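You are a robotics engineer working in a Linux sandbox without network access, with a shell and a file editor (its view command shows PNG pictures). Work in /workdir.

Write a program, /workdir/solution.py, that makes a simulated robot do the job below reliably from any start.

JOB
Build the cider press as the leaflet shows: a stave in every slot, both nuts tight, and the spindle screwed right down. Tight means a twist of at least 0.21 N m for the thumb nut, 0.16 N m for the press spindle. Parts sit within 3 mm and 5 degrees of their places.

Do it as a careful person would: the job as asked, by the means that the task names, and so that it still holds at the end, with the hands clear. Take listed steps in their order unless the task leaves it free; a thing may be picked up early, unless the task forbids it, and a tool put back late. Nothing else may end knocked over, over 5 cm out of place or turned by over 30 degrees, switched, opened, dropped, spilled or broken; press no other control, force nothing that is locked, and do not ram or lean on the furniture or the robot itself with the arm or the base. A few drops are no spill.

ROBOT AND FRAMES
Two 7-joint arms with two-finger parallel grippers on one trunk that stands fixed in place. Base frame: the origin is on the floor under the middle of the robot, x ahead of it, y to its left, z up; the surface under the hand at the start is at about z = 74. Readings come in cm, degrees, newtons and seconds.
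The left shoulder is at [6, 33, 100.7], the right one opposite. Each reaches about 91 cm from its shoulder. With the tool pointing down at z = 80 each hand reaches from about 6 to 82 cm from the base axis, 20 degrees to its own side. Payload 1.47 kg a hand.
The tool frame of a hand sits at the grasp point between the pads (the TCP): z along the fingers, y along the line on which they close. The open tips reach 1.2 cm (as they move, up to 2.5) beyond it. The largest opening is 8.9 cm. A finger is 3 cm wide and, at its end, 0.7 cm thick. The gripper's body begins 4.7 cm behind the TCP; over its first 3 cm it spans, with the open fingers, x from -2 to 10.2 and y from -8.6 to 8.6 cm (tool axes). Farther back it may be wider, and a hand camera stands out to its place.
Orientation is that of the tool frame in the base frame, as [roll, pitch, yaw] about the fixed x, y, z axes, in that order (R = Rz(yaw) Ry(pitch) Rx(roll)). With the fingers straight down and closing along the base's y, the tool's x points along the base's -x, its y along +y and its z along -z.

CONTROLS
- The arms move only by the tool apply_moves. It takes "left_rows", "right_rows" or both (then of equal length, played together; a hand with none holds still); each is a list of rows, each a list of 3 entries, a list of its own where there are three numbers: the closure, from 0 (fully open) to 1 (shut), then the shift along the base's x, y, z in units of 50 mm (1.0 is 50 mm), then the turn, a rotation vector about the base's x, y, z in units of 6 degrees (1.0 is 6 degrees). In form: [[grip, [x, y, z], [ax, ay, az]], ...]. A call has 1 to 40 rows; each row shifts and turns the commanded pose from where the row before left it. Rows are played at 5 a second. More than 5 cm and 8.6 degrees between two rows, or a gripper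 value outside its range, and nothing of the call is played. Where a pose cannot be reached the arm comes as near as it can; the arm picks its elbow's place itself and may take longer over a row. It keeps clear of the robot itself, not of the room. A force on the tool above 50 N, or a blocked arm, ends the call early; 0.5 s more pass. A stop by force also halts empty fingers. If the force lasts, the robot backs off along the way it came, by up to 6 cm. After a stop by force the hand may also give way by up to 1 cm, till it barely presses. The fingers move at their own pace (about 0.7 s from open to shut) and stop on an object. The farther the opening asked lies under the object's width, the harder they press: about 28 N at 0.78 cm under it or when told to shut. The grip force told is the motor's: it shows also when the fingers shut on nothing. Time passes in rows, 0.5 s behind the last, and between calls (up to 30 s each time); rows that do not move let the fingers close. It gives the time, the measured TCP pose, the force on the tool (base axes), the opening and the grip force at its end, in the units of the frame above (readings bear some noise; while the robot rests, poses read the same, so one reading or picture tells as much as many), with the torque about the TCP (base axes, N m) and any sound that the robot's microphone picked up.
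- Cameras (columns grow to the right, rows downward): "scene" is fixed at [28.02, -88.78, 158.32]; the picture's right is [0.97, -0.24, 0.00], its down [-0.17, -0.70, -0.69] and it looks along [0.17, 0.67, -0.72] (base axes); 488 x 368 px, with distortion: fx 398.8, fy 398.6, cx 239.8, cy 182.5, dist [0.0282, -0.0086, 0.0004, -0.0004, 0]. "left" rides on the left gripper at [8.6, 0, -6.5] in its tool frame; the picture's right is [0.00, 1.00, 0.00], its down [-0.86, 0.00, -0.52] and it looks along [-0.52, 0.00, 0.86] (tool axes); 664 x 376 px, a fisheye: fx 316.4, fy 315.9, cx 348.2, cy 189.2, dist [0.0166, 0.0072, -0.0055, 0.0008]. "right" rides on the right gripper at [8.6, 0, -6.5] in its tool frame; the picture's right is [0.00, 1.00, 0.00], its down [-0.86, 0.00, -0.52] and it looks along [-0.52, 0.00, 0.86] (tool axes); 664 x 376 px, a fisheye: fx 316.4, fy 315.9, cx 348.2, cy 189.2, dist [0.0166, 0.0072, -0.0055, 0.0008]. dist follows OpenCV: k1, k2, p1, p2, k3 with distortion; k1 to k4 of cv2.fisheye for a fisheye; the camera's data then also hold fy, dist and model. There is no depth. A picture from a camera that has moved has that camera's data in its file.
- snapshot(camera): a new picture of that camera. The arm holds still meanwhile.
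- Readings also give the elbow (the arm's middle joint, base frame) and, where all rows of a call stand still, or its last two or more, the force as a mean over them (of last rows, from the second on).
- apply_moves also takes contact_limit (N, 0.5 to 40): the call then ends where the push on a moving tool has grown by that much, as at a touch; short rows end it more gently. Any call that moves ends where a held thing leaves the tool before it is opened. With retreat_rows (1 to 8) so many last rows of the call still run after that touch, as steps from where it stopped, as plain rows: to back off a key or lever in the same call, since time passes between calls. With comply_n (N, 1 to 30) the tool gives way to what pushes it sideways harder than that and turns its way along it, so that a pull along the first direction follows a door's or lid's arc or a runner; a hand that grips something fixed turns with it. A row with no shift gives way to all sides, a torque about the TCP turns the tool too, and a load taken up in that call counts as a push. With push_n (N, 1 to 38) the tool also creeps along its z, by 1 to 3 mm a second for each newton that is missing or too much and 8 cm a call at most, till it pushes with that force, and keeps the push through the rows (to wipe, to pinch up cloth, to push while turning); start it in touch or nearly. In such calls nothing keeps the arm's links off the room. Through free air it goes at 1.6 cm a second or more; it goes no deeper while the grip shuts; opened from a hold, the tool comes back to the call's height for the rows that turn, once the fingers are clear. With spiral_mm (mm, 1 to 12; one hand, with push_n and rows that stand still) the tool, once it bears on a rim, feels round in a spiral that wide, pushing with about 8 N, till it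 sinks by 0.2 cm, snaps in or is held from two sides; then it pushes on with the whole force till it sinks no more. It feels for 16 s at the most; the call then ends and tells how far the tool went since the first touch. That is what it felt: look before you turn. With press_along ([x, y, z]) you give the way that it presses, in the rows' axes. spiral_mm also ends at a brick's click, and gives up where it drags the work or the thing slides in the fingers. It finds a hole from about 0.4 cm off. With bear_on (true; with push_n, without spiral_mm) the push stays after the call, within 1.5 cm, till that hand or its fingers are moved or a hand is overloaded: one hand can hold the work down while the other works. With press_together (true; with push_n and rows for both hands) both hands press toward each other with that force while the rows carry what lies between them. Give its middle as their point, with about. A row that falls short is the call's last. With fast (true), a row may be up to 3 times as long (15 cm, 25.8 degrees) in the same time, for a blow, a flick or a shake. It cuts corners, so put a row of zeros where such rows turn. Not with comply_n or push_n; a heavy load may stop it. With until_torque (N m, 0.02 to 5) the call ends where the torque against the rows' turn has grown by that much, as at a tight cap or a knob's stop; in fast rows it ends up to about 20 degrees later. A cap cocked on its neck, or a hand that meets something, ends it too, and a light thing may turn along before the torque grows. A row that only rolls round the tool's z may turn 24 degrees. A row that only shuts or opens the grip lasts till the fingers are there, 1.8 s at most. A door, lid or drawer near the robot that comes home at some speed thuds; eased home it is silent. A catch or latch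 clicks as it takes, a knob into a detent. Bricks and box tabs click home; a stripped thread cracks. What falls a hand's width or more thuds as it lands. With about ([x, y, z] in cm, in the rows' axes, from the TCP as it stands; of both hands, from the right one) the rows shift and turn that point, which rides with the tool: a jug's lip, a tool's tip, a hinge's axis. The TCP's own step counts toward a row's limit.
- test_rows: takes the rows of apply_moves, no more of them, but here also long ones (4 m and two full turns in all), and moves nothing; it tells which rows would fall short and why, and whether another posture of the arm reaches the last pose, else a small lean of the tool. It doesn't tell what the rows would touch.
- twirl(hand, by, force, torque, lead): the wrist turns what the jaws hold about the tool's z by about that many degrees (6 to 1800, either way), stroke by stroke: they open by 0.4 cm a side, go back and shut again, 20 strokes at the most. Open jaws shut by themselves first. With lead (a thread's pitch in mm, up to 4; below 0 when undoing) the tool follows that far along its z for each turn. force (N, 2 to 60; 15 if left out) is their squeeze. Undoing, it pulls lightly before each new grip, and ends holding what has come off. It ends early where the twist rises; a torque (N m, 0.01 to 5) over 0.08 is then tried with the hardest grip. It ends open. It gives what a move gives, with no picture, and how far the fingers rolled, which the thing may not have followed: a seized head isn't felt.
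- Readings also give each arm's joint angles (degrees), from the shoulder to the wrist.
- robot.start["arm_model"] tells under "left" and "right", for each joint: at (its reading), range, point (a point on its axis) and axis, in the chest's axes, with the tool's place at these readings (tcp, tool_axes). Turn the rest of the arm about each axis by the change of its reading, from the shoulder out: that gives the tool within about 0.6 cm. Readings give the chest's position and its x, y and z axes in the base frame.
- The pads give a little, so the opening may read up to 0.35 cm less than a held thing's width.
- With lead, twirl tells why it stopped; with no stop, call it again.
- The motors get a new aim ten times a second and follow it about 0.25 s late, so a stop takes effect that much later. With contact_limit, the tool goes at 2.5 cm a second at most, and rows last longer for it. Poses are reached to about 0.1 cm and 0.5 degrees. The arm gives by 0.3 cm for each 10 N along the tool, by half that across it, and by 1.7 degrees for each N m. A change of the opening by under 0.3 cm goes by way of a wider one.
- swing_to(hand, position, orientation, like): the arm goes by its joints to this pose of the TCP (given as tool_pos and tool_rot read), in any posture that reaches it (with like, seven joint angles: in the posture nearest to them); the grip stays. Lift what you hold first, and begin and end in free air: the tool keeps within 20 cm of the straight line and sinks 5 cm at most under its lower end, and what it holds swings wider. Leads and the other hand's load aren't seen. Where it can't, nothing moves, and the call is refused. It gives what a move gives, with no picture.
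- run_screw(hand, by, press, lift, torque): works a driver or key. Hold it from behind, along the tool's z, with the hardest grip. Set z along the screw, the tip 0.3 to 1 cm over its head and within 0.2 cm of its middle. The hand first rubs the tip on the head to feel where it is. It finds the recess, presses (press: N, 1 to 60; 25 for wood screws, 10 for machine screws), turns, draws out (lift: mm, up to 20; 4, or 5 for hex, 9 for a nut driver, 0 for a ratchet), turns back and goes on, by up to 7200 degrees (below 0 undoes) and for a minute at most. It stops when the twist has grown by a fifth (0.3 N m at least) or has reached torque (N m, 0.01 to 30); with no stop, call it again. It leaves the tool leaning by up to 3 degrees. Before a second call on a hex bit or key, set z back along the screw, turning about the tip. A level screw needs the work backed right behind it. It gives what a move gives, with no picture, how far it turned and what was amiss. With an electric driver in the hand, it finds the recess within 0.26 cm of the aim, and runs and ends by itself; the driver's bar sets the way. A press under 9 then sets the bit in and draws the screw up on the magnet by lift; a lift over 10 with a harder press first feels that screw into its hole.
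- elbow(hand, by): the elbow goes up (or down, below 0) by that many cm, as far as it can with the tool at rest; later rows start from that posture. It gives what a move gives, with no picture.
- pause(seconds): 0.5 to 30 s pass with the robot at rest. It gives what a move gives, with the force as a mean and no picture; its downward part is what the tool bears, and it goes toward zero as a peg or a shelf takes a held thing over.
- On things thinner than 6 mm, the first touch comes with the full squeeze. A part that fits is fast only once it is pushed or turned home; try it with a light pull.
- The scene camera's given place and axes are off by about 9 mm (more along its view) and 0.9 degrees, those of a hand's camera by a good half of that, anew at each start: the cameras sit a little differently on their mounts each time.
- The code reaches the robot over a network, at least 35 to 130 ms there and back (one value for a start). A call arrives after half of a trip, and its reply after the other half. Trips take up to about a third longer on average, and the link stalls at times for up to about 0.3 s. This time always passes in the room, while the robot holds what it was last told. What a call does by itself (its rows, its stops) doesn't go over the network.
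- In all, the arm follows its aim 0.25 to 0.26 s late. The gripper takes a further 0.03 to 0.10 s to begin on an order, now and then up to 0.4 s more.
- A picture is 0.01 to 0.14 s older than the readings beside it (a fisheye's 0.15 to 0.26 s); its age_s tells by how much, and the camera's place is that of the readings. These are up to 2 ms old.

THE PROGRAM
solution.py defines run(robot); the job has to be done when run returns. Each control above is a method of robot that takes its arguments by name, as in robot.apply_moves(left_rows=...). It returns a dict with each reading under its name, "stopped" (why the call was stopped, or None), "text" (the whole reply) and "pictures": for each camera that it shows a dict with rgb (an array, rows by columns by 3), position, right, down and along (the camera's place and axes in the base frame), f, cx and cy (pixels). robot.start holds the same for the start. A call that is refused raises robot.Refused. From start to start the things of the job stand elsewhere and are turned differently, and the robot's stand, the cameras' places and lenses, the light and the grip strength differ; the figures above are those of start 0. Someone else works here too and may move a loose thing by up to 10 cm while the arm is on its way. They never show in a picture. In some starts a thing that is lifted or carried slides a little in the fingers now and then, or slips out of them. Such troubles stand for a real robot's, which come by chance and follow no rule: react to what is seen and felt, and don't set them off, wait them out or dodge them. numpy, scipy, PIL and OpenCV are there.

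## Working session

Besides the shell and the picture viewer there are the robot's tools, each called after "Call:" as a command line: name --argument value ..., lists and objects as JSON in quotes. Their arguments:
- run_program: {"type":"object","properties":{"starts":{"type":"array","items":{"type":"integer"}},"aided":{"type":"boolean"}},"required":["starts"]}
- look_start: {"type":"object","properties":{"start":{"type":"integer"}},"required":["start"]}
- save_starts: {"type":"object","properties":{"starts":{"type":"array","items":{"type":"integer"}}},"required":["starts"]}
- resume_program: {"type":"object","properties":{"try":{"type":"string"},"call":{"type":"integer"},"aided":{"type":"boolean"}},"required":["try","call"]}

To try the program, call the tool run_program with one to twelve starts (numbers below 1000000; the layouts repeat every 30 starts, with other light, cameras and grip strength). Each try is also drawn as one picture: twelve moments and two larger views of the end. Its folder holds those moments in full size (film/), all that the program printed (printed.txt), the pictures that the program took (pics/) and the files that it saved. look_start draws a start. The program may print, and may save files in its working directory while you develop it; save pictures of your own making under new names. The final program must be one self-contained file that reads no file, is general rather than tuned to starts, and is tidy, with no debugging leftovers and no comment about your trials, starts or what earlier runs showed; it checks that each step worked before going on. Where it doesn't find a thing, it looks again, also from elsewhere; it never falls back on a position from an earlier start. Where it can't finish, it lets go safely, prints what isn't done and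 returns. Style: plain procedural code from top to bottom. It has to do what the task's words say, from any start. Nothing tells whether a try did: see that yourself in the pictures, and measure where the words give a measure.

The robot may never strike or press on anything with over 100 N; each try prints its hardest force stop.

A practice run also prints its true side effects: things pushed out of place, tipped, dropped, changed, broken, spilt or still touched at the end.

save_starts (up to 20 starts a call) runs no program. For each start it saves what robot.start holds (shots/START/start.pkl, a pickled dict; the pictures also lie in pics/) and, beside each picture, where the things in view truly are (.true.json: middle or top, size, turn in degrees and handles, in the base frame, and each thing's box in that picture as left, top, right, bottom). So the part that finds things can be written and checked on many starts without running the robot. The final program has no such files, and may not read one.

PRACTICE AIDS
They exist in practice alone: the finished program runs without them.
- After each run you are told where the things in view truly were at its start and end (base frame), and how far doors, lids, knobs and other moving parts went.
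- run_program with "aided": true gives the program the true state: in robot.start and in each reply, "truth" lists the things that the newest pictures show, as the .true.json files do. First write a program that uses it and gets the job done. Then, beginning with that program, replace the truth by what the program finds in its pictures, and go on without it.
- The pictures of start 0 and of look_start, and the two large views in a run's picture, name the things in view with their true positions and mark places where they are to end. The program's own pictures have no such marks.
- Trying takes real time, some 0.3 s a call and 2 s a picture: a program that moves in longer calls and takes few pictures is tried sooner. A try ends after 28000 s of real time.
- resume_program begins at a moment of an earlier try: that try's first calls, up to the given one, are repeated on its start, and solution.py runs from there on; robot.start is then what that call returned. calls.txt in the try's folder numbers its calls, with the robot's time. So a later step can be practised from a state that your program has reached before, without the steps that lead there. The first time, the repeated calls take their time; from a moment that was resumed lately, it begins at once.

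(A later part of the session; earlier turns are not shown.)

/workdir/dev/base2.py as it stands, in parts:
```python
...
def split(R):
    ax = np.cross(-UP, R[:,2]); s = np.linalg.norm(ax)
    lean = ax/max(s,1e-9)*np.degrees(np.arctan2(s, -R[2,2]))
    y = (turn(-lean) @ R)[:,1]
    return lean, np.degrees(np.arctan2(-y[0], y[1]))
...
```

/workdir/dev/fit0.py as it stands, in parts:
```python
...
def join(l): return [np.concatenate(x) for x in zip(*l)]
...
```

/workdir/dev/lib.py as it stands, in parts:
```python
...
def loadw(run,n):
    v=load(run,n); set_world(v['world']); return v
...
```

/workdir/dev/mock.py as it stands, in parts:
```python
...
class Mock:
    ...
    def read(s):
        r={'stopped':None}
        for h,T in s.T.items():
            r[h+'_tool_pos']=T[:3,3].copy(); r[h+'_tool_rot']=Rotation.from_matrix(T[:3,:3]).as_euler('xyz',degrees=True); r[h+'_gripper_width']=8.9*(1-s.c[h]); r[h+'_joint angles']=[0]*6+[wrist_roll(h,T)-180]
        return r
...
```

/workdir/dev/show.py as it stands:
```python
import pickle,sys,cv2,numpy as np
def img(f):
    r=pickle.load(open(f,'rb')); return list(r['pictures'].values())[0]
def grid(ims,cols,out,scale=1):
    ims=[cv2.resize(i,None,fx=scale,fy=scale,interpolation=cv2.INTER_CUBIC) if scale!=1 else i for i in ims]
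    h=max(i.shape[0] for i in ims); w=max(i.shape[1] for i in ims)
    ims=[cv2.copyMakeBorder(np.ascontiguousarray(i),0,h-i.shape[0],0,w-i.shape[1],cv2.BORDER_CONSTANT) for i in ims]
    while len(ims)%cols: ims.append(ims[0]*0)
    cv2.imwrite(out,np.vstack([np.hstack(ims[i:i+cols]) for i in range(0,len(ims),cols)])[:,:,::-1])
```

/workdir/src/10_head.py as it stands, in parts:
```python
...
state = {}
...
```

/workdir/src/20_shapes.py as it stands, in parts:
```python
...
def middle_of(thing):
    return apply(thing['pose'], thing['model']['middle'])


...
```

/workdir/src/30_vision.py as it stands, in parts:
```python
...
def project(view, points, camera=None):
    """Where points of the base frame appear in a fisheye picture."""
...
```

View /workdir/runs/028_start165/film.png

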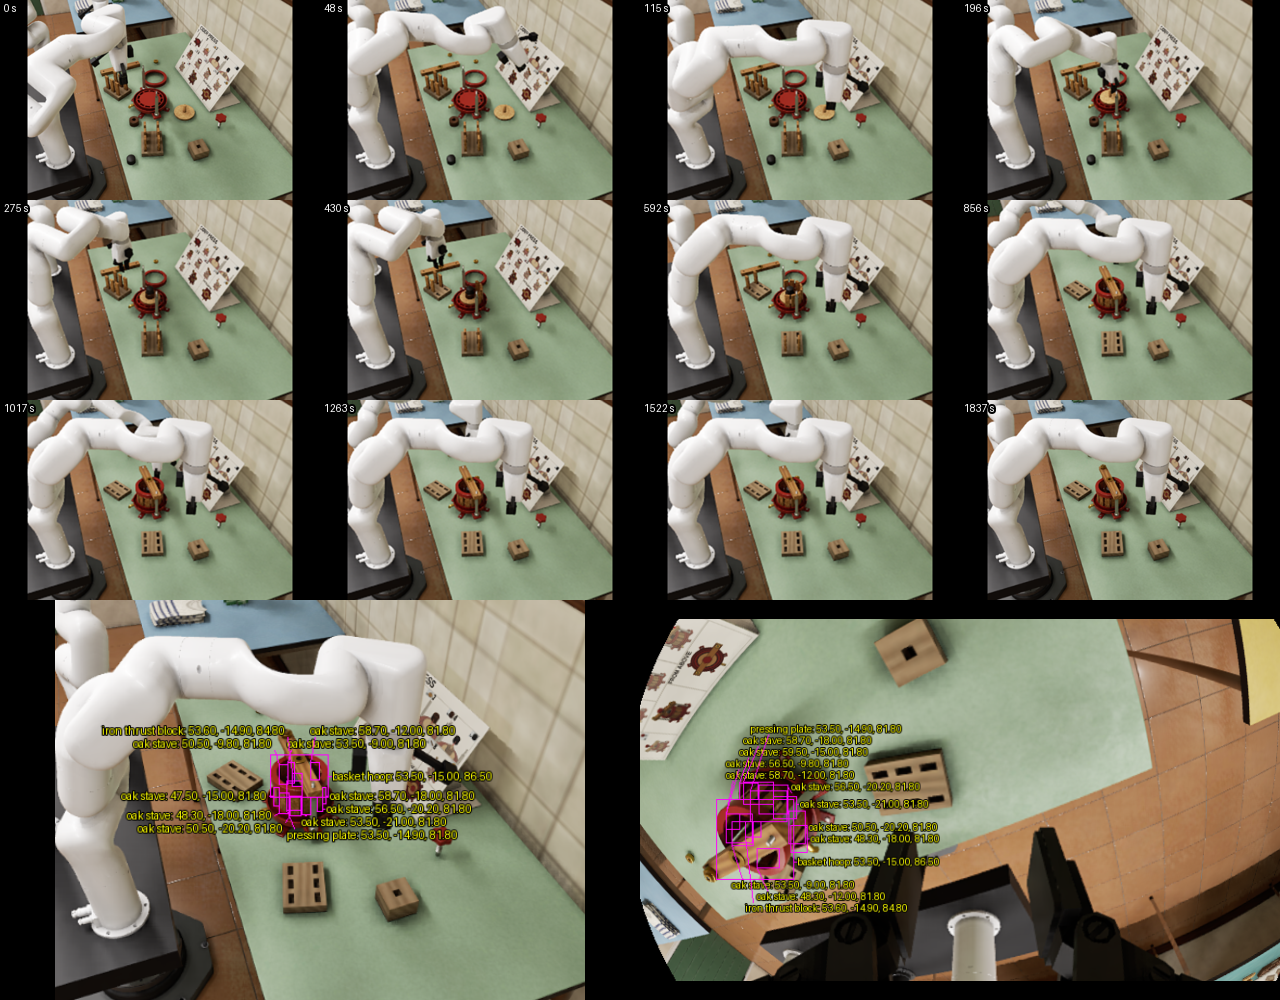

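```bash
cd /workdir && cat dev/t3.py; cat > dev/stats.py <<'E'
import sys,glob,re,collections
import numpy as np
S=collections.defaultdict(list)
for d in sys.argv[1:]:
    kind=None; seq=[]
    def flush():
        if kind: S[kind].append((d.split('start')[1],seq))
    for l in open(d+'/log.txt'):
        w=l.split(']',1)[1].split() if ']' in l else []
        if not w: continue
        if w[0]=='PLAN': flush(); kind=w[1]; seq=[]
        elif w[0] in('slide','pushed','slid'): seq.append('%s%.1f'%({'slide':'s','pushed':'P','slid':'V'}[w[0]],float(w[1])))
        elif w[0]=='check':
            n=[float(x) for x in re.findall(r'-?\d+\.\d*',l.split('check')[1])]; seq.append(('c',n[0],np.hypot(n[1],n[2]),n[-1]))
        elif w[0]=='MISHAP': seq.append('M:'+' '.join(w[1:8]))
    flush()
for k,v in S.items():
    C=np.array([c[1:] for _,s in v for c in s if c[0]=='c'])
    print(k,len(v),'borne min/5%/med',np.percentile(C[:,0],[0,5,50]).round(2),'off med/95/max',np.percentile(C[:,1],[50,95,100]).round(2))
    print('   ',[(n,' '.join(x for x in s if x[0]!='c')) for n,s in v if len([x for x in s if x[0]!='c'])>1 and not (n=='164' and k=='stave')])
E
python3 dev/stats.py runs/024_start101 runs/025_start1* runs/028_start1* | cut -c1-3500
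```

```text
exec(open('/workdir/dev/lib.py').read())
set_world(pickle.load(open('runs/024_start101/world.pkl','rb'))); state['out']={'left'}
b=state['base']['pose']
G={'plate':shift(z=DECK),'spacer':shift(z=6.2),'thrust block':shift(z=9.2),'hoop':shift(z=11.55),'beam':turn(z=90)@shift(z=15),'nut':shift(0,POST,18),'spindle':shift(z=14.2),'stave':shift(6,0,3)@turn(z=90)}
rng=np.random.default_rng(int(sys.argv[1]))
for kind,rots in (('beam',[turn(x=180),turn(x=90)]),('thrust block',[turn(x=180),turn(x=142),turn(x=90)]),('spindle',[turn(x=180),turn(x=-71)]),('nut',[turn(x=90)]),('spacer',[turn(x=90)])):
    print(kind,len(all_grips(kind)))
    part=[t for t in state['things'] if t['kind']==kind][0]; keep=part['pose']
    for R in rots*2:
        for k in range(500):
            p=turn(z=rng.uniform(0,360))@R@shift(*-part['model']['middle']); p=shift(rng.uniform(40,75),rng.uniform(-40,45),TABLE-apply(p,part['model']['edges'][:,0])[:,2].min())@p
            if with_room(part,[p],.7): break
        part.update(pose=p,status='astray'); out=[]; t0=time.time(); st=middle_of(part)
        for k in range(5):
            try: c=choose([part],b@G[kind])
            except Trouble as e: out.append('NONE'); break
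            out.append('%s w%.1f %s->tilt%d'%(c['hand'][0],c['width'],[round(np.degrees(np.arccos(np.clip(-(p@c['tool'])[2,2],-1,1)))) for p in (part['pose']@c['turned'],c['goal'])],np.degrees(np.arccos(np.clip(c['goal'][2,2],-1,1)))))
            part['pose']=c['goal']
            if sits(part,b@G[kind]): out.append('IN'); break
        print('  ',st,round(angle_of(R)),' | '.join(out),'%.0fs'%(time.time()-t0))
    part.update(pose=keep,status='standing')
import resource; print('peak MB',resource.getrusage(resource.RUSAGE_SELF).ru_maxrss/1024)
plate 24 borne min/5%/med [0.62 0.65 0.86] off med/95/max [0.05 0.12 0.15]
    []
spacer 26 borne min/5%/med [0.22 0.25 0.74] off med/95/max [0.08 0.15 0.2 ]
    [('164', 's5.0 P5.0 V-0.6 s5.0 P5.0 V-0.6 s5.0 P5.0 V-0.9 s5.0 P4.8 V-0.8 s0.5'), ('164', 's4.5 P0.1 s0.0'), ('164', 's1.6 P1.6 V-1.5')]
thrust 24 borne min/5%/med [0.63 0.67 0.82] off med/95/max [0.08 0.16 0.19]
    []
stave 263 borne min/5%/med [0.47 0.59 0.81] off med/95/max [0.06 0.14 0.37]
    [('101', 's1.5 P0.0 s0.0'), ('101', 's1.6 P-0.0 s0.0'), ('123', 's1.6 P-0.0 s-0.0'), ('127', 's1.5 P0.1 s-0.0'), ('140', 'M:the left hand fell short of its M:the left hand fell short of its M:the left hand fell short of its M:the left hand fell short of its M:the left hand fell short of its M:the left hand fell short of its M:the left hand fell short of its M:the left hand fell short of its M:the left hand fell short of its M:the left hand fell short of its M:the left hand fell short of its M:the left hand fell short of its M:the left hand fell short of its M:the left hand fell short of its M:the left hand fell short of its M:the left hand fell short of its M:the left hand fell short of its M:the left hand fell short of its M:the left hand fell short of its M:the left hand fell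 short of its M:the left hand fell short of its M:the left hand fell short of its M:the left hand fell short of its M:the left hand fell short of its'), ('142', 'M:the left hand fell short of its s-0.0'), ('142', 'M:the left hand fell short of its s-0.0'), ('142', 'M:the left hand fell short of its s-0.0'), ('142', 'M:the left hand fell short of its s-0.0'), ('153', 's1.6 P0.0 s0.0'), ('154', 's1.5 P0.1 s-0.0'), ('154', 's1.5 P-0.0 s-0.0'), ('156', 's1.6 P-0.0 s-0.0'), ('163', 's1.5 P0.0 s0.0'), ('166', 's1.5 P0.0 s0.0'), ('172', 's1.6 P0.0 s0.0'), ('172', 's1.5 P0.1 s0.0'), ('172', 's1.6 P1.6 V-0.1 s0.1'), ('172', 's1.5 P0.1 s0.0')]
hoop 18 borne min/5%/med [0.69 0.7  0.77] off med/95/max [0.08 0.22 0.29]
    []
beam 23 borne min/5%/med [0.86 0.87 0.9 ] off med/95/max [0.07 0.13 0.14]
    [('124', 'M:the left hand fell short of its s0.0'), ('124', 'M:the left hand fell short of its s0.0'), ('124', 's3.9 P0.6 s0.6'), ('125', 'M:the left hand fell short of its s0.4'), ('125', 'M:the left hand fell short of its s0.0'), ('127', 's2.2 P-0.0 s-0.0'), ('156', 's2.2 P0.0 s0.0'), ('162', 's2.2 P-0.0 s-0.0'), ('166', 's2.2 P-0.0 s-0.0')]
nut 56 borne min/5%/med [0.32 0.56 0.71] off med/95/max [0.05 0.3  0.45]
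    [('124', 's0.6 P0.0 s0.0'), ('124', 'M:the left hand fell short of its s-0.0'), ('124', 'M:the left hand fell short of its M:the left hand was stopped on its s0.1'), ('124', 'M:the left hand fell short of its M:the left hand was stopped on its M:the nut has slipped out of the'), ('124', 'M:the left hand fell short of its M:the left hand was stopped on its s0.2'), ('124', 'M:the left hand fell short of its M:the left hand was stopped on its s0.0'), ('124', 'M:the left hand fell short of its s-0.0'), ('124', 'M:the left hand fell short of its M:the left hand was stopped on its s0.0'), ('125', 's0.5 P-0.1 s-0.1'), ('125', 'M:the left hand fell short of its s0.0'), ('125', 'M:the left hand fell short of its s0.0'), ('130', 's0.6 P-0.1 s-0.1'), ('148', 's0.5 P-0.1 s-0.1'), ('153', 's0.6 P-0.1 s-0.1'), ('154', 's0.5 P-0.1 s-0.1'), ('158', 's0.6 P-0.1 s-0.1'), ('162', 's0.5 P-0.1 s-0.1'), ('163', 's0.6 P-0.2 s-0.2'), ('165', 's0.6 P-1.0 s-0.5 M:the nut is not seen on its'), ('166', 's0.6 P-0.1 s-0.1'), ('172', 's0.5 P-0.2 s-0.2')]
spindle 17 borne min/5%/med [0.37 0.51 0.72] off med/95/max [0.07 0.13 0.13]
    [('153', 's1.7 P-0.1 s-0.1')]
```

```bash
cd /workdir && grep -c short runs/028_start*/log.txt | tr '\n' ' '; grep -A12 "nut has slipped" runs/028_start165/log.txt | grep picture; grep -B1 "check nut" runs/028_start165/log.txt | grep picture | tr '\n' ' '; grep -B1 "screw nut" runs/028_start165/log.txt; cat > /tmp/a.py <<'E'
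exec(open('/workdir/dev/lib.py').read())
import re
L=open('/workdir/runs/028_start165/log.txt').read()
ns=[int(n) for n in re.findall(r'picture (\d+)\n[^\n]*(?:check|screw) nut',L)]
ims=[]
for n in [ns[0]-6,ns[0]-5,ns[0]-4,ns[0]-2,ns[0],ns[1],ns[2],ns[3],ns[4],ns[-3],ns[-2],ns[-1]]:
    v=loadw('028_start165',n)
    t=[t for t in state['things'] if t['kind']=='nut'][0]
    nut=min([t for t in state['things'] if t['kind']=='nut'],key=lambda t:np.linalg.norm(t['pose'][:3,3]-v['tool'][:3,3]))
    c=project(v,middle_of(nut) if n>=ns[0] else np.array([60.8,5.5,75.3])); h=55 if n>=ns[0] else 27
    m=np.clip(c,[h,h],[664-h,376-h]).astype(int)-h
    ims.append(cv2.resize(v['rgb'][m[1]:m[1]+2*h,m[0]:m[0]+2*h],(330,330),interpolation=cv2.INTER_CUBIC))
grid(ims,4,'view/a.png',1)
E
python3 /tmp/a.py
```

```text
runs/028_start153/log.txt:0 runs/028_start154/log.txt:0 runs/028_start156/log.txt:0 runs/028_start158/log.txt:0 runs/028_start159/log.txt:0 runs/028_start162/log.txt:0 runs/028_start163/log.txt:0 runs/028_start164/log.txt:0 runs/028_start165/log.txt:0 runs/028_start166/log.txt:0 runs/028_start170/log.txt:0 runs/028_start172/log.txt:0 [442 869s] picture 72
[445 873s] picture 73
[448 877s] picture 74
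[451 881s] picture 75
[454 885s] picture 76
[472 943s] picture 77 [511 1035s] picture 83 [551 1117s] picture 89 [592 1211s] picture 95 [632 1300s] picture 101 [671 1384s] picture 107 [712 1476s] picture 113 [751 1560s] picture 119 [791 1648s] picture 125 [826 1730s] picture 131 [863 1809s] picture 137 [871 1829s] picture 138
[871 1829s] screw nut 0.35 0.58 [53.49 -4.58 91.78  0.    0.    0.  ]
```

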